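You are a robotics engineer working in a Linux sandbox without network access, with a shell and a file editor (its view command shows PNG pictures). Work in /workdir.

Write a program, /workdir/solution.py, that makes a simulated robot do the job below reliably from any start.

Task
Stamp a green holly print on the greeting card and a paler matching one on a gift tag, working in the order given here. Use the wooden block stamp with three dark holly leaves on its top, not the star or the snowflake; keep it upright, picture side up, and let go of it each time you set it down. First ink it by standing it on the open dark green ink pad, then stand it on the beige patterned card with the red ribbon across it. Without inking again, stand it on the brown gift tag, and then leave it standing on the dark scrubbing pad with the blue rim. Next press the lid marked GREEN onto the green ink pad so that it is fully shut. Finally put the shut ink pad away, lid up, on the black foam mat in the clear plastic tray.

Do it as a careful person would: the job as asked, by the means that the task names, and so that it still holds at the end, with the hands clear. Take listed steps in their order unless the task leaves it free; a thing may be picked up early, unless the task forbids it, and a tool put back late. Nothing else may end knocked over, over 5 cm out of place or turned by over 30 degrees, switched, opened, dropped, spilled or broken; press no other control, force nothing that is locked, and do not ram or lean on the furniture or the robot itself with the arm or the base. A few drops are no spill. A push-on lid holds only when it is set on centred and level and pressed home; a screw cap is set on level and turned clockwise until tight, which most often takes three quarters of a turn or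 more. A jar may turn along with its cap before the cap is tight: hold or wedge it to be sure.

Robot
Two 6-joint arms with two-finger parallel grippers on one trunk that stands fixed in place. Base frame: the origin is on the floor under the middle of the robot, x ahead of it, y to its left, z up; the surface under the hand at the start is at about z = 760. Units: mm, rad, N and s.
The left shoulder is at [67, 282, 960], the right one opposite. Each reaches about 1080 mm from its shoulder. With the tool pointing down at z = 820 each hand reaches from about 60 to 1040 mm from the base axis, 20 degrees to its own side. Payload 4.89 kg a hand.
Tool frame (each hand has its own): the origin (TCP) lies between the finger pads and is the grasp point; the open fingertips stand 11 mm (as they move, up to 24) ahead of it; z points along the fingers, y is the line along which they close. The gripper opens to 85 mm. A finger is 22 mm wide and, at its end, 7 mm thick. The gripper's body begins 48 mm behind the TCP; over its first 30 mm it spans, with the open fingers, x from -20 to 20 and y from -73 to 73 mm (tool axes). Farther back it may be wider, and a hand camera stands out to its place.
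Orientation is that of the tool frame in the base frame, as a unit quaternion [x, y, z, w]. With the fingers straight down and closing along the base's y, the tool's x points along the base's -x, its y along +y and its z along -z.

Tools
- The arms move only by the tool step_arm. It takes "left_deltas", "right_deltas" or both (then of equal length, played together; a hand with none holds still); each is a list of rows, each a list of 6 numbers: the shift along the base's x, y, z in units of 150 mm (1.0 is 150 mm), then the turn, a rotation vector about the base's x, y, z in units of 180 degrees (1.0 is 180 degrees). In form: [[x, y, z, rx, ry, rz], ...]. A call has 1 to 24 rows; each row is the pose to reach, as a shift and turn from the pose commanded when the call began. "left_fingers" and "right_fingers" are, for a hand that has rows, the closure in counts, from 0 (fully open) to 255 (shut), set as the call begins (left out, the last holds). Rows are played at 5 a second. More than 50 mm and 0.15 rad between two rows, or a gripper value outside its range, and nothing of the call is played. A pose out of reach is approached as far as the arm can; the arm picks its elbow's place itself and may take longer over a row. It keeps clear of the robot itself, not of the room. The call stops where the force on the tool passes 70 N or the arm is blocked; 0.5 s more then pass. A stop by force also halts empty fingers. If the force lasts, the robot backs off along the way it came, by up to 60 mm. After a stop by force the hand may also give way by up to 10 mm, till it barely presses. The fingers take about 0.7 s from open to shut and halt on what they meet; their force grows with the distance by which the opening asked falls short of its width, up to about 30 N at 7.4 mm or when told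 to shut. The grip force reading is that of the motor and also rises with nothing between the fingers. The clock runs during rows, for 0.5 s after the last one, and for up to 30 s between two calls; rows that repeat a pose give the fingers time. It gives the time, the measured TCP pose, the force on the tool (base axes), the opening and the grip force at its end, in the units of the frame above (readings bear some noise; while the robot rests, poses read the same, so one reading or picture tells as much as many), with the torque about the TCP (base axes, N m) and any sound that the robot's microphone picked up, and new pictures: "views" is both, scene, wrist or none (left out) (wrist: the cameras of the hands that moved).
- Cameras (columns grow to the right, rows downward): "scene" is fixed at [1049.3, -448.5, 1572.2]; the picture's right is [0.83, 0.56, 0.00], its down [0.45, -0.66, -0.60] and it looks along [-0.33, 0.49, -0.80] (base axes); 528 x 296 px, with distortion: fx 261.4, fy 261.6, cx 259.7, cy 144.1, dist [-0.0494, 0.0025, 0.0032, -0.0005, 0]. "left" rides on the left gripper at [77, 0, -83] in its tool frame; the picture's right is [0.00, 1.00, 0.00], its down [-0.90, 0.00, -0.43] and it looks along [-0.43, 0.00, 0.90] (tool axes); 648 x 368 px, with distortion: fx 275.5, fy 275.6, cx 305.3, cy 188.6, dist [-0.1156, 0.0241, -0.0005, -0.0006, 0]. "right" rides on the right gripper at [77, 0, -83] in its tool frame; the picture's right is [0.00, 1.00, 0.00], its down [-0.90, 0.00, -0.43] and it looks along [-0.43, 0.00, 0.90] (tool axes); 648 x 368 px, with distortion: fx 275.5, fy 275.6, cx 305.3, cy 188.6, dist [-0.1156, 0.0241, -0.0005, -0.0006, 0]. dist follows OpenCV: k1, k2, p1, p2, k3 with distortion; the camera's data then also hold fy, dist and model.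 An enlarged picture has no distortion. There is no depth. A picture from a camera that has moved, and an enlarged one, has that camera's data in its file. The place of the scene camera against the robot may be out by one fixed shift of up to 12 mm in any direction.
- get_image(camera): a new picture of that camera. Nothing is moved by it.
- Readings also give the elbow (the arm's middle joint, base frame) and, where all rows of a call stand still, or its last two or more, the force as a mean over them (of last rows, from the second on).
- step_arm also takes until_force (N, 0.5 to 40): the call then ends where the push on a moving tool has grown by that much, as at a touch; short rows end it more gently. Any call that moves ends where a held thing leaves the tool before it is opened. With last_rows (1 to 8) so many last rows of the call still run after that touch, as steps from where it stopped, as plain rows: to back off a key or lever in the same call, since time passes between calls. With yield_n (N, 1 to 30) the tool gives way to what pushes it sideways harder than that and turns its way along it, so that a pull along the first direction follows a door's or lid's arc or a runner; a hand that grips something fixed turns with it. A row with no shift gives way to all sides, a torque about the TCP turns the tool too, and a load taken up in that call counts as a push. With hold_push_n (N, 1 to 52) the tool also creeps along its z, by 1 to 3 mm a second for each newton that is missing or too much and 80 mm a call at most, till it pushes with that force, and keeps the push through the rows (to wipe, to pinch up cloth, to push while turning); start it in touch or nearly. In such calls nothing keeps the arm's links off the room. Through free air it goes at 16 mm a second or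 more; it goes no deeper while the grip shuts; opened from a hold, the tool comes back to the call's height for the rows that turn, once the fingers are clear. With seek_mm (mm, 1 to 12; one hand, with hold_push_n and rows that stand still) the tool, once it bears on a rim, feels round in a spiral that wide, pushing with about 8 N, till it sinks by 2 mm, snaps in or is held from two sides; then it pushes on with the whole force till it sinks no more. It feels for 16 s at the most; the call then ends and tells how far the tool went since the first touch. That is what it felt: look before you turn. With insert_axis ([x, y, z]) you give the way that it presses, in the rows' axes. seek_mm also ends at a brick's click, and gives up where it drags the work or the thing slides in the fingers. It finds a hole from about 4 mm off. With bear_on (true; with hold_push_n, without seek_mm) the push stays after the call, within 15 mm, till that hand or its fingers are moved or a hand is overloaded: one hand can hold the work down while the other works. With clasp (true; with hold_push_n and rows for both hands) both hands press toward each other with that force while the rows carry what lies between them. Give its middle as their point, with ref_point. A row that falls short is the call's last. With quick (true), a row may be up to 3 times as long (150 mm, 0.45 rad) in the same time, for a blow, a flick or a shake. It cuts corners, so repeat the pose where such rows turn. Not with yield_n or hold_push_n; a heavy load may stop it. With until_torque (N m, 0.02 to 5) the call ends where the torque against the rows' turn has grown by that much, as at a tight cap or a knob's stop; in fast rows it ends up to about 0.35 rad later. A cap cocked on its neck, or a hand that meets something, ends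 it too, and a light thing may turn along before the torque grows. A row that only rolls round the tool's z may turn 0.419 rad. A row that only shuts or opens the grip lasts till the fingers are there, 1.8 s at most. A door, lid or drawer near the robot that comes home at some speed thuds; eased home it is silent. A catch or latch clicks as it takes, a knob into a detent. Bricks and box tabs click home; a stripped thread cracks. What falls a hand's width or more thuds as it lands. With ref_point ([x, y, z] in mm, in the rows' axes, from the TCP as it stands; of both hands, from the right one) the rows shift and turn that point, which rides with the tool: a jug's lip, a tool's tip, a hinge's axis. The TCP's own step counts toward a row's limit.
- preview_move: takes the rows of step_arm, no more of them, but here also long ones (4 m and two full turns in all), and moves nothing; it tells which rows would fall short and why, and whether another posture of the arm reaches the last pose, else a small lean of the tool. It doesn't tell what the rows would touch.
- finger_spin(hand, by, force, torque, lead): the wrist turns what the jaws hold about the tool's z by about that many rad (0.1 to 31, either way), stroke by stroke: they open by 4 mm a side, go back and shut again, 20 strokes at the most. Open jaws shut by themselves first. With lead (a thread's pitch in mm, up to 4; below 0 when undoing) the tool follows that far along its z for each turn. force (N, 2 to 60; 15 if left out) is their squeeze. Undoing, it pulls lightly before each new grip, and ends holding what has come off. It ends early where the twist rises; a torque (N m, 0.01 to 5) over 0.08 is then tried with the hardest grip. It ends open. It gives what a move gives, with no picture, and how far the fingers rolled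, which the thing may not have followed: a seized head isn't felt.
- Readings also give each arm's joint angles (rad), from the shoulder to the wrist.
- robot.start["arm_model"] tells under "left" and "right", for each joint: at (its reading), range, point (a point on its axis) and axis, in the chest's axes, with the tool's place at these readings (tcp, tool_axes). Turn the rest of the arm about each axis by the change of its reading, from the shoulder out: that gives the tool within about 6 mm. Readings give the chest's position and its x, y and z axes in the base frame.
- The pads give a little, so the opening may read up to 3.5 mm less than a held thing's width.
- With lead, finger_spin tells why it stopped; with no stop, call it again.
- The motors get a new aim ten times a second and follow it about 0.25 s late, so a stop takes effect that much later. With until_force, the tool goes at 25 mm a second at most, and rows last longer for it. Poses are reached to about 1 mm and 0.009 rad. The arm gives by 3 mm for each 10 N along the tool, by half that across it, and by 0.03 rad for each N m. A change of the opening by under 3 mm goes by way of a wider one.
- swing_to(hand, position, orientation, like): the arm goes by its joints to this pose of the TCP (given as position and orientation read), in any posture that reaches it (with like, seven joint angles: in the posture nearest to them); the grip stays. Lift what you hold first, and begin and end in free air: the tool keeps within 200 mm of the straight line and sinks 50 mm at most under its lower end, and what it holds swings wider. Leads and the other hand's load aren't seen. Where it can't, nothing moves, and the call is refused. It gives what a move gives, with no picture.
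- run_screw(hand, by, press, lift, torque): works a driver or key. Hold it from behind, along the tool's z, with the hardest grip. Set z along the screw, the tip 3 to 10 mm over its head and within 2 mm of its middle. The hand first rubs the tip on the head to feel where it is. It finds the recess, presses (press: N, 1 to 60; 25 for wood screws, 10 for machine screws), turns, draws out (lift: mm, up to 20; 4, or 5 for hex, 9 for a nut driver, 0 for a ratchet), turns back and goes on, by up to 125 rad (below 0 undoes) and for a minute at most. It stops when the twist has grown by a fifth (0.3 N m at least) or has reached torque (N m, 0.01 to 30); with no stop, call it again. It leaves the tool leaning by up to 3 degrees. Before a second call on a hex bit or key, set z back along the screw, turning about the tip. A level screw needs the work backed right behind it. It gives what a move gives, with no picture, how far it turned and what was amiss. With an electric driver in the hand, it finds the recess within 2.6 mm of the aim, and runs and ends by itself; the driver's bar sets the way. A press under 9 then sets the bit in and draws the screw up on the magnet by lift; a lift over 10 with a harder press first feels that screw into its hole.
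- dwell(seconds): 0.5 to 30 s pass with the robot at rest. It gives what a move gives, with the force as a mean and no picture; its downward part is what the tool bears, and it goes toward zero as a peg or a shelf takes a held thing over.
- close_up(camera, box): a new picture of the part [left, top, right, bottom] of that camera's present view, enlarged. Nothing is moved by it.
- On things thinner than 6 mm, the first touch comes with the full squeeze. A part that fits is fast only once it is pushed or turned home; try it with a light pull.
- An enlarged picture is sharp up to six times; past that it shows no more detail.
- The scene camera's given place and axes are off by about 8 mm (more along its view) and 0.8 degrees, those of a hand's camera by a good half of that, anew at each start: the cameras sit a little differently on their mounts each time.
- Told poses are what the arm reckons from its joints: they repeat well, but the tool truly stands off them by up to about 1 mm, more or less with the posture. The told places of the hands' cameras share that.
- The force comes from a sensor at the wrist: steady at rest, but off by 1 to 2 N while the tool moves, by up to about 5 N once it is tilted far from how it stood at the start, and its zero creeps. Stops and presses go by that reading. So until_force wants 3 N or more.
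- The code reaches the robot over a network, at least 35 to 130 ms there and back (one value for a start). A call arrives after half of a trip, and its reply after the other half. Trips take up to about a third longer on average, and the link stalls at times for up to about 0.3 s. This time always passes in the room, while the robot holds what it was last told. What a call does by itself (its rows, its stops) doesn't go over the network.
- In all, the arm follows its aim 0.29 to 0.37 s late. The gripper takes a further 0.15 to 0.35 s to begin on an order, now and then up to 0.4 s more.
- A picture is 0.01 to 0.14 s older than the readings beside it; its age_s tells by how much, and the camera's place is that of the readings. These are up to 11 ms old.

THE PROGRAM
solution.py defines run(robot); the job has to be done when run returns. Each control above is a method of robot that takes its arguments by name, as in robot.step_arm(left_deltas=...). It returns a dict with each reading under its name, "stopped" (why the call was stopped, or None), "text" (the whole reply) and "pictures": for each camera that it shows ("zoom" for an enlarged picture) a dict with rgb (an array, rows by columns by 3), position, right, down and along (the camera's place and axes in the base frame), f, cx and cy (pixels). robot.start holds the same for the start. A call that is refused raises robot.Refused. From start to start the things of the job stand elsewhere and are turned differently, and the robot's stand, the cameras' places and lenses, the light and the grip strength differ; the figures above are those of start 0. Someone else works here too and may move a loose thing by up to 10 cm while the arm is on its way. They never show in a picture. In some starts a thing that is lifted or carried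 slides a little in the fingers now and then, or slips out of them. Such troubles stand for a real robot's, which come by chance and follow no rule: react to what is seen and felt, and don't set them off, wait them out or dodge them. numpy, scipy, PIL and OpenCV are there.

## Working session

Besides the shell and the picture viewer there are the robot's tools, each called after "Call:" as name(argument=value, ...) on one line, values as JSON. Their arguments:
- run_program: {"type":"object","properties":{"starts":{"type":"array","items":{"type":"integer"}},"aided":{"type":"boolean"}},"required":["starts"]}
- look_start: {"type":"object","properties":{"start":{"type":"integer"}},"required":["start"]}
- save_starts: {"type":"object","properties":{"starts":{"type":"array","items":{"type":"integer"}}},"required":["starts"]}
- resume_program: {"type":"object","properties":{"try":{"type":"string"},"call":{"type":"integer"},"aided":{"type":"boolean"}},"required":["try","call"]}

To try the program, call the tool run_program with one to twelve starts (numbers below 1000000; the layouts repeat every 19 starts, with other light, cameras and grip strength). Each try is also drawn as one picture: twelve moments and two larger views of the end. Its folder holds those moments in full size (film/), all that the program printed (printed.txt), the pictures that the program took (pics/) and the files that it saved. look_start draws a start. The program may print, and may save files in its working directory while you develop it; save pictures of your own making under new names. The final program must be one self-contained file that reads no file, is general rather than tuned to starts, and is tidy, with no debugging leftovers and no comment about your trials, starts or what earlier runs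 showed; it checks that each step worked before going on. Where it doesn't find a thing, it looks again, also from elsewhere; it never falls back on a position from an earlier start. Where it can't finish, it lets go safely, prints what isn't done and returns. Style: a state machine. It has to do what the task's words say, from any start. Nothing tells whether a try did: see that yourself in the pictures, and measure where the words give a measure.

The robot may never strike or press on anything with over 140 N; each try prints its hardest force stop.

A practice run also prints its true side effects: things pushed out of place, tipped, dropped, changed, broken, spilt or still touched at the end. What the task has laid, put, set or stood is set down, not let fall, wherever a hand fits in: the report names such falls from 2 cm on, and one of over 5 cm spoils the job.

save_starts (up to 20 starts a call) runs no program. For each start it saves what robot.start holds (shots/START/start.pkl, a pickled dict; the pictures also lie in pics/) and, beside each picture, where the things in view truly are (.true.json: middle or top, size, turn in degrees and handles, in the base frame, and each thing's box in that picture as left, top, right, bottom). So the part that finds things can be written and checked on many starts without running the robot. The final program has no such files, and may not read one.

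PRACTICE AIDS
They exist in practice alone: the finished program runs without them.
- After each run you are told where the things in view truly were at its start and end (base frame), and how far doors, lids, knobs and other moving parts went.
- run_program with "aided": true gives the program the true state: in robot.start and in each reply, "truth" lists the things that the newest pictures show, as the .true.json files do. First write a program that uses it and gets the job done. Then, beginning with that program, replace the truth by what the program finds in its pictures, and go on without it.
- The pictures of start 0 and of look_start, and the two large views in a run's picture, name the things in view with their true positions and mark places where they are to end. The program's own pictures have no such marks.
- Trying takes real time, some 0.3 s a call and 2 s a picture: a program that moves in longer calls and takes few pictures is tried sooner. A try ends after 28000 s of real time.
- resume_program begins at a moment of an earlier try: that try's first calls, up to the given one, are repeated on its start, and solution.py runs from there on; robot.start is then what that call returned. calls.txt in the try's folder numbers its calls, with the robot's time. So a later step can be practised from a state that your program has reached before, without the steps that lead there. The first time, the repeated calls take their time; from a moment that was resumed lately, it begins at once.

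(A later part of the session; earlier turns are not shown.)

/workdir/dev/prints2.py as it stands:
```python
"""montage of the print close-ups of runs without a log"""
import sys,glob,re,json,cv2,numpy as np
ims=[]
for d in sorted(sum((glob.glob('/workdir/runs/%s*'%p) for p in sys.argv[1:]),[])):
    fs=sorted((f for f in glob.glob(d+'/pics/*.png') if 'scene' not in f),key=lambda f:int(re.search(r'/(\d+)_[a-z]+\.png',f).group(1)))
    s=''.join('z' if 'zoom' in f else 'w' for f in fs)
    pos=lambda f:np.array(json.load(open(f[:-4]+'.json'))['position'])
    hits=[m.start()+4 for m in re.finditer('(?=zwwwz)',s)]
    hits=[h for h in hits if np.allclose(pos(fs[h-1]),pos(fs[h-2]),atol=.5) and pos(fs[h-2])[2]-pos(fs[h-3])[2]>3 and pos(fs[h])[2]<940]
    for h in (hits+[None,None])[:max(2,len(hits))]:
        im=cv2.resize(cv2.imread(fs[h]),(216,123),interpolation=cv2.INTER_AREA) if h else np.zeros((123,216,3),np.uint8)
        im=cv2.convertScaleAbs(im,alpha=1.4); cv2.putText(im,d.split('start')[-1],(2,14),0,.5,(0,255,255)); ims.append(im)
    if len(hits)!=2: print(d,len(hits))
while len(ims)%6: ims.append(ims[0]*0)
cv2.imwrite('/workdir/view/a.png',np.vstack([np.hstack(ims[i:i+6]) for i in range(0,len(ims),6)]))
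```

Call:
run_program(starts=[3000,3001,3002,3003,3004,3005,3006,3007,3008,3009], aided=false)

```text
start 3000: the program ran to its end; ended at 350 s after 342 calls; force stops 0; side effects: none; picture: runs/064_start3000/film.png
truly, at the start (base frame, mm): holly stamp middle [644.0, 259.0, 772.0], turned 112.0 degrees; green ink pad middle [911.0, 186.0, 768.0], turned 78.0 degrees; acetate card front middle [895.0, -82.0, 761.0], turned -137.0 degrees; kraft gift tag middle [729.0, 39.0, 760.0], turned -87.0 degrees; stamp scrubbing pad middle [616.0, -16.0, 767.0], turned -91.0 degrees; black foam stamping mat middle [855.0, -285.0, 770.0], turned -103.0 degrees; felt ink blender middle [582.0, 350.0, 793.0], turned -90.0 degrees; eraser middle [580.0, 440.0, 766.0], turned -70.0 degrees; snowflake stamp middle [450.0, 350.0, 772.0], turned -90.0 degrees; stamping platform lid middle [730.0, 390.0, 780.0], turned to -0.2 degrees (shut 0.0, open 115.0); greeting cling stamp middle [725.0, 390.0, 775.0], turned -90.0 degrees; white card blank middle [603.0, -385.0, 760.0], turned 1.0 degrees; star stamp middle [450.0, 250.0, 772.0], turned -90.0 degrees; stamping platform middle [730.0, 390.0, 772.0], turned -90.0 degrees; embossing machine crank middle [775.0, 556.0, 906.0], turned to 0.0 degrees (shut 0.0, open 360.0); pearl sticker sheet middle [749.0, -158.0, 760.0], turned -100.0 degrees
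truly, at the end (base frame, mm): holly stamp middle [616.0, -17.0, 787.0], turned 179.0 degrees; green ink pad middle [855.0, -285.0, 784.0], turned 167.0 degrees; acetate card front middle [895.0, -81.0, 761.0], turned -137.0 degrees; kraft gift tag middle [729.0, 39.0, 760.0], turned -87.0 degrees; stamp scrubbing pad middle [616.0, -16.0, 767.0], turned -91.0 degrees; black foam stamping mat middle [855.0, -285.0, 770.0], turned -103.0 degrees; green ink pad lid middle [855.0, -285.0, 789.0], turned -13.0 degrees; clear plastic tray middle [870.0, -288.0, 775.0], turned -104.0 degrees; red pearl sticker middle [767.0, -183.0, 762.0], turned -90.0 degrees; red pearl sticker middle [768.0, -172.0, 762.0], turned -90.0 degrees; red pearl sticker middle [771.0, -162.0, 762.0], turned -90.0 degrees; red pearl sticker middle [773.0, -151.0, 762.0], turned -90.0 degrees; red pearl sticker middle [774.0, -140.0, 762.0], turned -90.0 degrees; pearl sticker sheet middle [750.0, -158.0, 760.0], turned -100.0 degrees; seal press lever middle [902.0, -505.0, 830.0], turned to 24.0 degrees (shut 24.0, open 0.0); red pearl sticker middle [776.0, -130.0, 762.0], turned -90.0 degrees
truly, parts that move: stamping platform lid turns from 0 (shut) to 115 (open) degrees: -0.2 at the start, -0.2 to -0.2 on the way, -0.2 at the end; embossing machine crank turns from 0 (shut) to 360 (open) degrees: 0 at the start, 0 to 0 on the way, 0 at the end; stamp cleaner pump slides from 0 (shut) to 6 (open) mm: -0 at the start, -0 to -0 on the way, -0 at the end; seal press lever turns from 24 (shut) to 0 (open) degrees: 24 at the start, 24 to 24 on the way, 24 at the end

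start 3001: the program ran to its end; ended at 392 s after 359 calls; force stops 0; side effects: none; picture: runs/064_start3001/film.png
truly, at the start (base frame, mm): holly stamp middle [652.0, 319.0, 772.0], turned 130.0 degrees; green ink pad middle [870.0, 220.0, 768.0], turned -90.0 degrees; acetate card front middle [845.0, -32.0, 761.0], turned -137.0 degrees; kraft gift tag middle [597.0, 15.0, 760.0], turned 121.0 degrees; stamp scrubbing pad middle [515.0, 144.0, 767.0], turned -14.0 degrees; black foam stamping mat middle [805.0, -235.0, 770.0], turned -103.0 degrees; stamping platform lid middle [680.0, 440.0, 780.0], turned to -0.2 degrees (shut 0.0, open 115.0); greeting cling stamp middle [675.0, 440.0, 775.0], turned -90.0 degrees; felt ink blender middle [532.0, 400.0, 793.0], turned -90.0 degrees; stamping platform middle [680.0, 440.0, 772.0], turned -90.0 degrees; embossing machine crank middle [725.0, 606.0, 906.0], turned to 0.0 degrees (shut 0.0, open 360.0); eraser middle [530.0, 490.0, 766.0], turned -70.0 degrees; clear plastic tray middle [820.0, -238.0, 775.0], turned -104.0 degrees; pearl sticker sheet middle [699.0, -108.0, 760.0], turned -100.0 degrees; white card blank middle [553.0, -335.0, 760.0], turned 1.0 degrees; red fine liner middle [680.0, -453.0, 766.0], turned -175.0 degrees
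truly, at the end (base frame, mm): holly stamp middle [515.0, 143.0, 787.0], turned 76.0 degrees; green ink pad middle [804.0, -235.0, 784.0], turned -13.0 degrees; acetate card front middle [845.0, -31.0, 761.0], turned -137.0 degrees; kraft gift tag middle [596.0, 15.0, 760.0], turned 121.0 degrees; stamp scrubbing pad middle [515.0, 144.0, 767.0], turned -14.0 degrees; black foam stamping mat middle [805.0, -235.0, 770.0], turned -103.0 degrees; green ink pad lid middle [804.0, -235.0, 789.0], turned -13.0 degrees; clear plastic tray middle [820.0, -238.0, 775.0], turned -104.0 degrees; red pearl sticker middle [717.0, -133.0, 762.0], turned -90.0 degrees; red pearl sticker middle [718.0, -122.0, 762.0], turned -90.0 degrees; red pearl sticker middle [721.0, -112.0, 762.0], turned -90.0 degrees; red pearl sticker middle [723.0, -101.0, 762.0], turned -90.0 degrees; red pearl sticker middle [724.0, -90.0, 762.0], turned -90.0 degrees; pearl sticker sheet middle [700.0, -108.0, 760.0], turned -100.0 degrees; seal press lever middle [852.0, -455.0, 830.0], turned to 24.0 degrees (shut 24.0, open 0.0); red pearl sticker middle [726.0, -80.0, 762.0], turned -90.0 degrees
truly, parts that move: stamping platform lid turns from 0 (shut) to 115 (open) degrees: -0.2 at the start, -0.2 to -0.2 on the way, -0.2 at the end; embossing machine crank turns from 0 (shut) to 360 (open) degrees: 0 at the start, 0 to 0 on the way, 0 at the end; seal press lever turns from 24 (shut) to 0 (open) degrees: 24 at the start, 24 to 24 on the way, 24 at the end
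Setback: the shut ink pad slipped out of the fingers

start 3002: the program ran to its end; ended at 352 s after 374 calls; force stops 0; side effects: none; picture: runs/064_start3002/film.png
truly, at the start (base frame, mm): holly stamp middle [638.0, 332.0, 772.0], turned -83.0 degrees; green ink pad middle [955.0, 214.0, 768.0], turned -90.0 degrees; acetate card front middle [945.0, -32.0, 761.0], turned -137.0 degrees; kraft gift tag middle [755.0, 89.0, 760.0], turned -88.0 degrees; stamp scrubbing pad middle [651.0, 35.0, 767.0], turned 100.0 degrees; black foam stamping mat middle [905.0, -235.0, 770.0], turned -103.0 degrees; cream gift tag middle [635.0, -90.0, 760.0], turned 7.0 degrees; scalloped stamp block middle [480.0, -100.0, 772.0], turned -90.0 degrees; star stamp middle [500.0, 300.0, 772.0], turned -90.0 degrees; felt ink blender middle [632.0, 400.0, 793.0], turned -90.0 degrees; pearl sticker sheet middle [799.0, -108.0, 760.0], turned -100.0 degrees; white card blank middle [653.0, -335.0, 760.0], turned 1.0 degrees; snowflake stamp middle [500.0, 400.0, 772.0], turned -90.0 degrees; gem sticker sheet middle [785.0, -38.0, 760.0], turned -72.0 degrees; gold border sticker middle [803.0, -34.0, 761.0], turned -72.0 degrees; square stamp block middle [740.0, 215.0, 766.0], turned -99.0 degrees
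truly, at the end (base frame, mm): holly stamp middle [650.0, 36.0, 787.0], turned 10.0 degrees; green ink pad middle [903.0, -235.0, 784.0], turned -14.0 degrees; acetate card front middle [945.0, -32.0, 761.0], turned -137.0 degrees; kraft gift tag middle [755.0, 89.0, 760.0], turned -87.0 degrees; stamp scrubbing pad middle [651.0, 35.0, 767.0], turned 100.0 degrees; black foam stamping mat middle [905.0, -235.0, 770.0], turned -103.0 degrees; green ink pad lid middle [903.0, -235.0, 789.0], turned -14.0 degrees; clear plastic tray middle [920.0, -238.0, 775.0], turned -104.0 degrees; red pearl sticker middle [817.0, -133.0, 762.0], turned -90.0 degrees; red pearl sticker middle [818.0, -122.0, 762.0], turned -90.0 degrees; red pearl sticker middle [821.0, -112.0, 762.0], turned -90.0 degrees; red pearl sticker middle [822.0, -101.0, 762.0], turned -90.0 degrees; red pearl sticker middle [824.0, -90.0, 762.0], turned -90.0 degrees; pearl sticker sheet middle [799.0, -108.0, 760.0], turned -100.0 degrees; red pearl sticker middle [826.0, -80.0, 762.0], turned -90.0 degrees; seal press lever middle [952.0, -455.0, 830.0], turned to 24.0 degrees (shut 24.0, open 0.0)
truly, parts that move: stamp cleaner pump slides from 0 (shut) to 6 (open) mm: -0 at the start, -0 to -0 on the way, -0 at the end; heat tool switch slides from 0 (shut) to 8 (open) mm: 0 at the start, 0 to 0 on the way, 0 at the end; stamping platform lid turns from 0 (shut) to 115 (open) degrees: -0.2 at the start, -0.2 to -0.2 on the way, -0.2 at the end; seal press lever turns from 24 (shut) to 0 (open) degrees: 24 at the start, 24 to 24 on the way, 24 at the end

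start 3003: the program ran to its end; ended at 332 s after 353 calls; force stops 0; side effects: none; picture: runs/064_start3003/film.png
truly, at the start (base frame, mm): holly stamp middle [572.0, 113.0, 772.0], turned 93.0 degrees; green ink pad middle [936.0, 176.0, 768.0], turned 40.0 degrees; acetate card front middle [895.0, -82.0, 761.0], turned -137.0 degrees; kraft gift tag middle [732.0, -10.0, 760.0], turned 77.0 degrees; stamp scrubbing pad middle [562.0, 11.0, 767.0], turned -178.0 degrees; black foam stamping mat middle [855.0, -285.0, 770.0], turned -103.0 degrees; stamping platform lid middle [730.0, 390.0, 780.0], turned to -0.2 degrees (shut 0.0, open 115.0); greeting cling stamp middle [725.0, 390.0, 775.0], turned -90.0 degrees; stamping platform middle [730.0, 390.0, 772.0], turned -90.0 degrees; felt ink blender middle [582.0, 350.0, 793.0], turned -90.0 degrees; square stamp block middle [690.0, 165.0, 766.0], turned -99.0 degrees; green ink pad lid middle [800.0, 160.0, 766.0], turned -90.0 degrees; pearl sticker sheet middle [749.0, -158.0, 760.0], turned -100.0 degrees; embossing machine crank middle [775.0, 556.0, 906.0], turned to 0.0 degrees (shut 0.0, open 360.0); cream gift tag middle [585.0, -140.0, 760.0], turned 7.0 degrees; gem sticker sheet middle [735.0, -88.0, 760.0], turned -72.0 degrees
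truly, at the end (base frame, mm): holly stamp middle [561.0, 11.0, 787.0], turned -179.0 degrees; green ink pad middle [853.0, -285.0, 784.0], turned -14.0 degrees; acetate card front middle [895.0, -82.0, 761.0], turned -137.0 degrees; kraft gift tag middle [732.0, -10.0, 760.0], turned 77.0 degrees; stamp scrubbing pad middle [562.0, 11.0, 767.0], turned -178.0 degrees; black foam stamping mat middle [855.0, -285.0, 770.0], turned -103.0 degrees; green ink pad lid middle [853.0, -285.0, 789.0], turned -14.0 degrees; clear plastic tray middle [870.0, -288.0, 775.0], turned -104.0 degrees; red pearl sticker middle [766.0, -183.0, 762.0], turned -90.0 degrees; red pearl sticker middle [768.0, -172.0, 762.0], turned -90.0 degrees; red pearl sticker middle [771.0, -162.0, 762.0], turned -90.0 degrees; red pearl sticker middle [772.0, -151.0, 762.0], turned -90.0 degrees; red pearl sticker middle [774.0, -140.0, 762.0], turned -90.0 degrees; pearl sticker sheet middle [749.0, -158.0, 760.0], turned -100.0 degrees; seal press lever middle [902.0, -505.0, 830.0], turned to 24.0 degrees (shut 24.0, open 0.0); red pearl sticker middle [776.0, -130.0, 762.0], turned -90.0 degrees
truly, parts that move: stamping platform lid turns from 0 (shut) to 115 (open) degrees: -0.2 at the start, -0.2 to -0.2 on the way, -0.2 at the end; embossing machine crank turns from 0 (shut) to 360 (open) degrees: 0 at the start, 0 to 0 on the way, 0 at the end; stamp cleaner pump slides from 0 (shut) to 6 (open) mm: -0 at the start, -0 to -0 on the way, -0 at the end; seal press lever turns from 24 (shut) to 0 (open) degrees: 24 at the start, 24 to 24 on the way, 24 at the end

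start 3004: the program ran to its end; ended at 339 s after 332 calls; force stops 0; side effects: none; picture: runs/064_start3004/film.png
truly, at the start (base frame, mm): holly stamp middle [742.0, 306.0, 772.0], turned 120.0 degrees; green ink pad middle [897.0, 201.0, 768.0], turned 89.0 degrees; acetate card front middle [845.0, -32.0, 761.0], turned -137.0 degrees; kraft gift tag middle [516.0, 201.0, 760.0], turned -82.0 degrees; stamp scrubbing pad middle [594.0, 92.0, 767.0], turned 8.0 degrees; black foam stamping mat middle [805.0, -235.0, 770.0], turned -103.0 degrees; embossing machine crank middle [725.0, 606.0, 906.0], turned to 0.0 degrees (shut 0.0, open 360.0); felt ink blender middle [532.0, 400.0, 793.0], turned -90.0 degrees; stamping platform lid middle [680.0, 440.0, 780.0], turned to -0.2 degrees (shut 0.0, open 115.0); greeting cling stamp middle [675.0, 440.0, 775.0], turned -90.0 degrees; cream gift tag middle [535.0, -90.0, 760.0], turned 7.0 degrees; stamping platform middle [680.0, 440.0, 772.0], turned -90.0 degrees; eraser middle [530.0, 490.0, 766.0], turned -70.0 degrees; white card blank middle [553.0, -335.0, 760.0], turned 1.0 degrees; scalloped stamp block middle [380.0, -100.0, 772.0], turned -90.0 degrees; pearl sticker sheet middle [699.0, -108.0, 760.0], turned -100.0 degrees
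truly, at the end (base frame, mm): holly stamp middle [594.0, 91.0, 787.0], turned -172.0 degrees; green ink pad middle [803.0, -235.0, 784.0], turned -14.0 degrees; acetate card front middle [845.0, -31.0, 761.0], turned -137.0 degrees; kraft gift tag middle [516.0, 201.0, 760.0], turned -82.0 degrees; stamp scrubbing pad middle [594.0, 92.0, 767.0], turned 8.0 degrees; black foam stamping mat middle [805.0, -235.0, 770.0], turned -103.0 degrees; green ink pad lid middle [803.0, -235.0, 789.0], turned 166.0 degrees; clear plastic tray middle [820.0, -238.0, 775.0], turned -104.0 degrees; red pearl sticker middle [717.0, -133.0, 762.0], turned -90.0 degrees; red pearl sticker middle [718.0, -122.0, 762.0], turned -90.0 degrees; red pearl sticker middle [721.0, -112.0, 762.0], turned -90.0 degrees; red pearl sticker middle [723.0, -101.0, 762.0], turned -90.0 degrees; red pearl sticker middle [724.0, -90.0, 762.0], turned -90.0 degrees; pearl sticker sheet middle [700.0, -108.0, 760.0], turned -100.0 degrees; seal press lever middle [852.0, -455.0, 830.0], turned to 24.0 degrees (shut 24.0, open 0.0); red pearl sticker middle [726.0, -80.0, 762.0], turned -90.0 degrees
truly, parts that move: embossing machine crank turns from 0 (shut) to 360 (open) degrees: 0 at the start, 0 to 0 on the way, 0 at the end; stamping platform lid turns from 0 (shut) to 115 (open) degrees: -0.2 at the start, -0.2 to -0.2 on the way, -0.2 at the end; stamp cleaner pump slides from 0 (shut) to 6 (open) mm: -0 at the start, -0 to -0 on the way, -0 at the end; heat tool switch slides from 0 (shut) to 8 (open) mm: 0 at the start, 0 to 0 on the way, 0 at the end; seal press lever turns from 24 (shut) to 0 (open) degrees: 24 at the start, 24 to 24 on the way, 24 at the end

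start 3005: the program ran to its end; ended at 339 s after 346 calls; force stops 0; side effects: none; picture: runs/064_start3005/film.png
truly, at the start (base frame, mm): holly stamp middle [731.0, 241.0, 772.0], turned 7.0 degrees; green ink pad middle [913.0, 200.0, 768.0], turned -13.0 degrees; acetate card front middle [895.0, -82.0, 761.0], turned -137.0 degrees; kraft gift tag middle [725.0, 49.0, 760.0], turned 134.0 degrees; stamp scrubbing pad middle [561.0, 22.0, 767.0], turned -172.0 degrees; black foam stamping mat middle [855.0, -285.0, 770.0], turned -103.0 degrees; felt ink blender middle [582.0, 350.0, 793.0], turned -90.0 degrees; white card blank middle [603.0, -385.0, 760.0], turned 1.0 degrees; stamping platform lid middle [730.0, 390.0, 780.0], turned to -0.2 degrees (shut 0.0, open 115.0); square stamp block middle [690.0, 165.0, 766.0], turned -99.0 degrees; greeting cling stamp middle [725.0, 390.0, 775.0], turned -90.0 degrees; stamping platform middle [730.0, 390.0, 772.0], turned -90.0 degrees; pearl sticker sheet middle [749.0, -158.0, 760.0], turned -100.0 degrees; green ink pad lid middle [800.0, 160.0, 766.0], turned -90.0 degrees; clear plastic tray middle [870.0, -288.0, 775.0], turned -104.0 degrees; black fine liner middle [693.0, -498.0, 766.0], turned -177.0 degrees
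truly, at the end (base frame, mm): holly stamp middle [562.0, 21.0, 787.0], turned 98.0 degrees; green ink pad middle [855.0, -285.0, 784.0], turned -13.0 degrees; acetate card front middle [895.0, -82.0, 761.0], turned -137.0 degrees; kraft gift tag middle [726.0, 49.0, 760.0], turned 135.0 degrees; stamp scrubbing pad middle [561.0, 22.0, 767.0], turned -172.0 degrees; black foam stamping mat middle [855.0, -285.0, 770.0], turned -103.0 degrees; green ink pad lid middle [855.0, -285.0, 789.0], turned -13.0 degrees; clear plastic tray middle [870.0, -288.0, 775.0], turned -104.0 degrees; red pearl sticker middle [766.0, -183.0, 762.0], turned -90.0 degrees; red pearl sticker middle [768.0, -172.0, 762.0], turned -90.0 degrees; red pearl sticker middle [771.0, -162.0, 762.0], turned -90.0 degrees; red pearl sticker middle [772.0, -151.0, 762.0], turned -90.0 degrees; red pearl sticker middle [774.0, -140.0, 762.0], turned -90.0 degrees; pearl sticker sheet middle [749.0, -158.0, 760.0], turned -100.0 degrees; seal press lever middle [902.0, -505.0, 830.0], turned to 24.0 degrees (shut 24.0, open 0.0); red pearl sticker middle [776.0, -130.0, 762.0], turned -90.0 degrees
truly, parts that move: stamping platform lid turns from 0 (shut) to 115 (open) degrees: -0.2 at the start, -0.2 to -0.2 on the way, -0.2 at the end; embossing machine crank turns from 0 (shut) to 360 (open) degrees: 0 at the start, 0 to 0 on the way, 0 at the end; stamp cleaner pump slides from 0 (shut) to 6 (open) mm: -0 at the start, -0 to -0 on the way, -0 at the end; seal press lever turns from 24 (shut) to 0 (open) degrees: 24 at the start, 24 to 24 on the way, 24 at the end

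start 3006: the program ran to its end; ended at 438 s after 416 calls; force stops 0; side effects: none; picture: runs/064_start3006/film.png
truly, at the start (base frame, mm): holly stamp middle [838.0, 318.0, 772.0], turned 0.0 degrees; green ink pad middle [920.0, 220.0, 768.0], turned -90.0 degrees; acetate card front middle [895.0, -32.0, 761.0], turned -137.0 degrees; kraft gift tag middle [636.0, 120.0, 760.0], turned -104.0 degrees; stamp scrubbing pad middle [563.0, 7.0, 767.0], turned 179.0 degrees; black foam stamping mat middle [855.0, -235.0, 770.0], turned -103.0 degrees; stamping platform lid middle [730.0, 440.0, 780.0], turned to -0.2 degrees (shut 0.0, open 115.0); greeting cling stamp middle [725.0, 440.0, 775.0], turned -90.0 degrees; stamping platform middle [730.0, 440.0, 772.0], turned -90.0 degrees; embossing machine crank middle [775.0, 606.0, 906.0], turned to 0.0 degrees (shut 0.0, open 360.0); felt ink blender middle [582.0, 400.0, 793.0], turned -90.0 degrees; square stamp block middle [690.0, 215.0, 766.0], turned -99.0 degrees; eraser middle [580.0, 490.0, 766.0], turned -70.0 degrees; cream gift tag middle [585.0, -90.0, 760.0], turned 7.0 degrees; green ink pad lid middle [800.0, 210.0, 766.0], turned -90.0 degrees; scalloped stamp block middle [430.0, -100.0, 772.0], turned -90.0 degrees
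truly, at the end (base frame, mm): holly stamp middle [563.0, 6.0, 787.0], turned 89.0 degrees; green ink pad middle [854.0, -235.0, 784.0], turned -14.0 degrees; acetate card front middle [895.0, -31.0, 761.0], turned -137.0 degrees; kraft gift tag middle [636.0, 120.0, 760.0], turned -103.0 degrees; stamp scrubbing pad middle [563.0, 7.0, 767.0], turned 179.0 degrees; black foam stamping mat middle [855.0, -235.0, 770.0], turned -103.0 degrees; green ink pad lid middle [854.0, -235.0, 789.0], turned -14.0 degrees; clear plastic tray middle [870.0, -238.0, 775.0], turned -104.0 degrees; red pearl sticker middle [767.0, -133.0, 762.0], turned -90.0 degrees; red pearl sticker middle [768.0, -122.0, 762.0], turned -90.0 degrees; red pearl sticker middle [771.0, -112.0, 762.0], turned -90.0 degrees; red pearl sticker middle [773.0, -101.0, 762.0], turned -90.0 degrees; red pearl sticker middle [774.0, -90.0, 762.0], turned -90.0 degrees; pearl sticker sheet middle [750.0, -108.0, 760.0], turned -100.0 degrees; seal press lever middle [902.0, -455.0, 830.0], turned to 24.0 degrees (shut 24.0, open 0.0); red pearl sticker middle [776.0, -80.0, 762.0], turned -90.0 degrees
truly, parts that move: stamping platform lid turns from 0 (shut) to 115 (open) degrees: -0.2 at the start, -0.2 to -0.2 on the way, -0.2 at the end; embossing machine crank turns from 0 (shut) to 360 (open) degrees: 0 at the start, 0 to 0 on the way, 0 at the end; stamp cleaner pump slides from 0 (shut) to 6 (open) mm: -0 at the start, -0 to -0 on the way, -0 at the end; heat tool switch slides from 0 (shut) to 8 (open) mm: 0 at the start, 0 to 0 on the way, 0 at the end; seal press lever turns from 24 (shut) to 0 (open) degrees: 24 at the start, 24 to 24 on the way, 24 at the end
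Setback: the green lid slipped out of the fingers
Setback: the lid cannot be gripped squarely where it lies

start 3007: the program ran to its end; ended at 356 s after 375 calls; force stops 0; side effects: none; picture: runs/064_start3007/film.png
truly, at the start (base frame, mm): holly stamp middle [641.0, 241.0, 772.0], turned 107.0 degrees; green ink pad middle [916.0, 194.0, 768.0], turned -53.0 degrees; acetate card front middle [895.0, -82.0, 761.0], turned -137.0 degrees; kraft gift tag middle [573.0, 147.0, 760.0], turned 19.0 degrees; stamp scrubbing pad middle [569.0, -11.0, 767.0], turned -74.0 degrees; black foam stamping mat middle [855.0, -285.0, 770.0], turned -103.0 degrees; felt ink blender middle [582.0, 350.0, 793.0], turned -90.0 degrees; cream gift tag middle [585.0, -140.0, 760.0], turned 7.0 degrees; eraser middle [580.0, 440.0, 766.0], turned -70.0 degrees; stamping platform lid middle [730.0, 390.0, 780.0], turned to -0.2 degrees (shut 0.0, open 115.0); white card blank middle [603.0, -385.0, 760.0], turned 1.0 degrees; greeting cling stamp middle [725.0, 390.0, 775.0], turned -90.0 degrees; pearl sticker sheet middle [749.0, -158.0, 760.0], turned -100.0 degrees; scalloped stamp block middle [430.0, -150.0, 772.0], turned -90.0 degrees; snowflake stamp middle [450.0, 350.0, 772.0], turned -90.0 degrees; stamping platform middle [730.0, 390.0, 772.0], turned -90.0 degrees
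truly, at the end (base frame, mm): holly stamp middle [569.0, -11.0, 787.0], turned 105.0 degrees; green ink pad middle [853.0, -285.0, 784.0], turned -14.0 degrees; acetate card front middle [895.0, -82.0, 761.0], turned -137.0 degrees; kraft gift tag middle [572.0, 146.0, 760.0], turned 19.0 degrees; stamp scrubbing pad middle [569.0, -11.0, 767.0], turned -74.0 degrees; black foam stamping mat middle [855.0, -285.0, 770.0], turned -103.0 degrees; green ink pad lid middle [853.0, -285.0, 789.0], turned -14.0 degrees; clear plastic tray middle [870.0, -288.0, 775.0], turned -104.0 degrees; red pearl sticker middle [766.0, -183.0, 762.0], turned -90.0 degrees; red pearl sticker middle [768.0, -173.0, 762.0], turned -90.0 degrees; red pearl sticker middle [771.0, -162.0, 762.0], turned -90.0 degrees; red pearl sticker middle [772.0, -152.0, 762.0], turned -90.0 degrees; red pearl sticker middle [774.0, -141.0, 762.0], turned -90.0 degrees; pearl sticker sheet middle [749.0, -158.0, 760.0], turned -100.0 degrees; seal press lever middle [902.0, -505.0, 830.0], turned to 24.0 degrees (shut 24.0, open 0.0); red pearl sticker middle [776.0, -130.0, 762.0], turned -90.0 degrees
truly, parts that move: stamping platform lid turns from 0 (shut) to 115 (open) degrees: -0.2 at the start, -0.2 to -0.2 on the way, -0.2 at the end; embossing machine crank turns from 0 (shut) to 360 (open) degrees: 0 at the start, 0 to 0 on the way, 0 at the end; stamp cleaner pump slides from 0 (shut) to 6 (open) mm: -0 at the start, -0 to -0 on the way, -0 at the end; seal press lever turns from 24 (shut) to 0 (open) degrees: 24 at the start, 24 to 24 on the way, 24 at the end
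Setback: the lid came down on the rim of the ink pad
Setback: the lid came down on the rim of the ink pad

start 3008: the program ran to its end; ended at 332 s after 350 calls; force stops 0; side effects: none; picture: runs/064_start3008/film.png
truly, at the start (base frame, mm): holly stamp middle [794.0, 319.0, 772.0], turned 42.0 degrees; green ink pad middle [943.0, 233.0, 768.0], turned -29.0 degrees; acetate card front middle [895.0, -32.0, 761.0], turned -137.0 degrees; kraft gift tag middle [720.0, 80.0, 760.0], turned 0.0 degrees; stamp scrubbing pad middle [641.0, 53.0, 767.0], turned 96.0 degrees; black foam stamping mat middle [855.0, -235.0, 770.0], turned -103.0 degrees; felt ink blender middle [582.0, 400.0, 793.0], turned -90.0 degrees; stamping platform lid middle [730.0, 440.0, 780.0], turned to -0.2 degrees (shut 0.0, open 115.0); greeting cling stamp middle [725.0, 440.0, 775.0], turned -90.0 degrees; embossing machine crank middle [775.0, 606.0, 906.0], turned to 0.0 degrees (shut 0.0, open 360.0); stamping platform middle [730.0, 440.0, 772.0], turned -90.0 degrees; cream gift tag middle [585.0, -90.0, 760.0], turned 7.0 degrees; scalloped stamp block middle [430.0, -100.0, 772.0], turned -90.0 degrees; square stamp block middle [690.0, 215.0, 766.0], turned -99.0 degrees; eraser middle [580.0, 490.0, 766.0], turned -70.0 degrees; green ink pad lid middle [800.0, 210.0, 766.0], turned -90.0 degrees
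truly, at the end (base frame, mm): holly stamp middle [640.0, 53.0, 787.0], turned 96.0 degrees; green ink pad middle [855.0, -234.0, 784.0], turned -13.0 degrees; acetate card front middle [895.0, -31.0, 761.0], turned -137.0 degrees; kraft gift tag middle [720.0, 80.0, 760.0], turned 0.0 degrees; stamp scrubbing pad middle [641.0, 53.0, 767.0], turned 96.0 degrees; black foam stamping mat middle [855.0, -235.0, 770.0], turned -103.0 degrees; green ink pad lid middle [855.0, -234.0, 789.0], turned -13.0 degrees; clear plastic tray middle [870.0, -238.0, 775.0], turned -104.0 degrees; red pearl sticker middle [767.0, -133.0, 762.0], turned -90.0 degrees; red pearl sticker middle [768.0, -122.0, 762.0], turned -90.0 degrees; red pearl sticker middle [771.0, -112.0, 762.0], turned -90.0 degrees; red pearl sticker middle [773.0, -101.0, 762.0], turned -90.0 degrees; red pearl sticker middle [774.0, -90.0, 762.0], turned -90.0 degrees; pearl sticker sheet middle [750.0, -108.0, 760.0], turned -100.0 degrees; seal press lever middle [902.0, -455.0, 830.0], turned to 24.0 degrees (shut 24.0, open 0.0); red pearl sticker middle [776.0, -80.0, 762.0], turned -90.0 degrees
truly, parts that move: stamping platform lid turns from 0 (shut) to 115 (open) degrees: -0.2 at the start, -0.2 to -0.2 on the way, -0.2 at the end; embossing machine crank turns from 0 (shut) to 360 (open) degrees: 0 at the start, 0 to 0 on the way, 0 at the end; stamp cleaner pump slides from 0 (shut) to 6 (open) mm: -0 at the start, -0 to -0 on the way, -0 at the end; heat tool switch slides from 0 (shut) to 8 (open) mm: 0 at the start, 0 to 0 on the way, 0 at the end; seal press lever turns from 24 (shut) to 0 (open) degrees: 24 at the start, 24 to 24 on the way, 24 at the end

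start 3009: the program ran to its end; ended at 341 s after 339 calls; force stops 0; side effects: none; picture: runs/064_start3009/film.png
truly, at the start (base frame, mm): holly stamp middle [522.0, 203.0, 772.0], turned 6.0 degrees; green ink pad middle [893.0, 166.0, 768.0], turned -2.0 degrees; acetate card front middle [845.0, -82.0, 761.0], turned -137.0 degrees; kraft gift tag middle [670.0, 30.0, 760.0], turned 0.0 degrees; stamp scrubbing pad middle [553.0, -6.0, 767.0], turned -156.0 degrees; black foam stamping mat middle [805.0, -285.0, 770.0], turned -103.0 degrees; felt ink blender middle [532.0, 350.0, 793.0], turned -90.0 degrees; cream gift tag middle [535.0, -140.0, 760.0], turned 7.0 degrees; pearl sticker sheet middle [699.0, -158.0, 760.0], turned -100.0 degrees; white card blank middle [553.0, -385.0, 760.0], turned 1.0 degrees; square stamp block middle [640.0, 165.0, 766.0], turned -99.0 degrees; stamping platform lid middle [680.0, 390.0, 780.0], turned to -0.2 degrees (shut 0.0, open 115.0); greeting cling stamp middle [675.0, 390.0, 775.0], turned -90.0 degrees; gem sticker sheet middle [685.0, -88.0, 760.0], turned -72.0 degrees; star stamp middle [400.0, 250.0, 772.0], turned -90.0 degrees; stamping platform middle [680.0, 390.0, 772.0], turned -90.0 degrees
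truly, at the end (base frame, mm): holly stamp middle [553.0, -6.0, 787.0], turned 24.0 degrees; green ink pad middle [803.0, -287.0, 784.0], turned -15.0 degrees; acetate card front middle [845.0, -82.0, 761.0], turned -137.0 degrees; kraft gift tag middle [669.0, 30.0, 760.0], turned 0.0 degrees; stamp scrubbing pad middle [553.0, -6.0, 767.0], turned -156.0 degrees; black foam stamping mat middle [805.0, -285.0, 770.0], turned -103.0 degrees; green ink pad lid middle [803.0, -287.0, 789.0], turned -15.0 degrees; clear plastic tray middle [820.0, -288.0, 775.0], turned -104.0 degrees; red pearl sticker middle [716.0, -183.0, 762.0], turned -90.0 degrees; red pearl sticker middle [718.0, -172.0, 762.0], turned -90.0 degrees; red pearl sticker middle [721.0, -162.0, 762.0], turned -90.0 degrees; red pearl sticker middle [722.0, -151.0, 762.0], turned -90.0 degrees; red pearl sticker middle [724.0, -140.0, 762.0], turned -90.0 degrees; seal press lever middle [852.0, -505.0, 830.0], turned to 24.0 degrees (shut 24.0, open 0.0); pearl sticker sheet middle [699.0, -158.0, 760.0], turned -100.0 degrees; red pearl sticker middle [726.0, -130.0, 762.0], turned -90.0 degrees
truly, parts that move: stamping platform lid turns from 0 (shut) to 115 (open) degrees: -0.2 at the start, -0.2 to -0.2 on the way, -0.2 at the end; stamp cleaner pump slides from 0 (shut) to 6 (open) mm: -0 at the start, -0 to -0 on the way, -0 at the end; embossing machine crank turns from 0 (shut) to 360 (open) degrees: 0 at the start, 0 to 0 on the way, 0 at the end; seal press lever turns from 24 (shut) to 0 (open) degrees: 24 at the start, 24 to 24 on the way, 24 at the end
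```

```bash
cd /workdir && python3 dev/prints2.py 064
```

```text
(no output)
```

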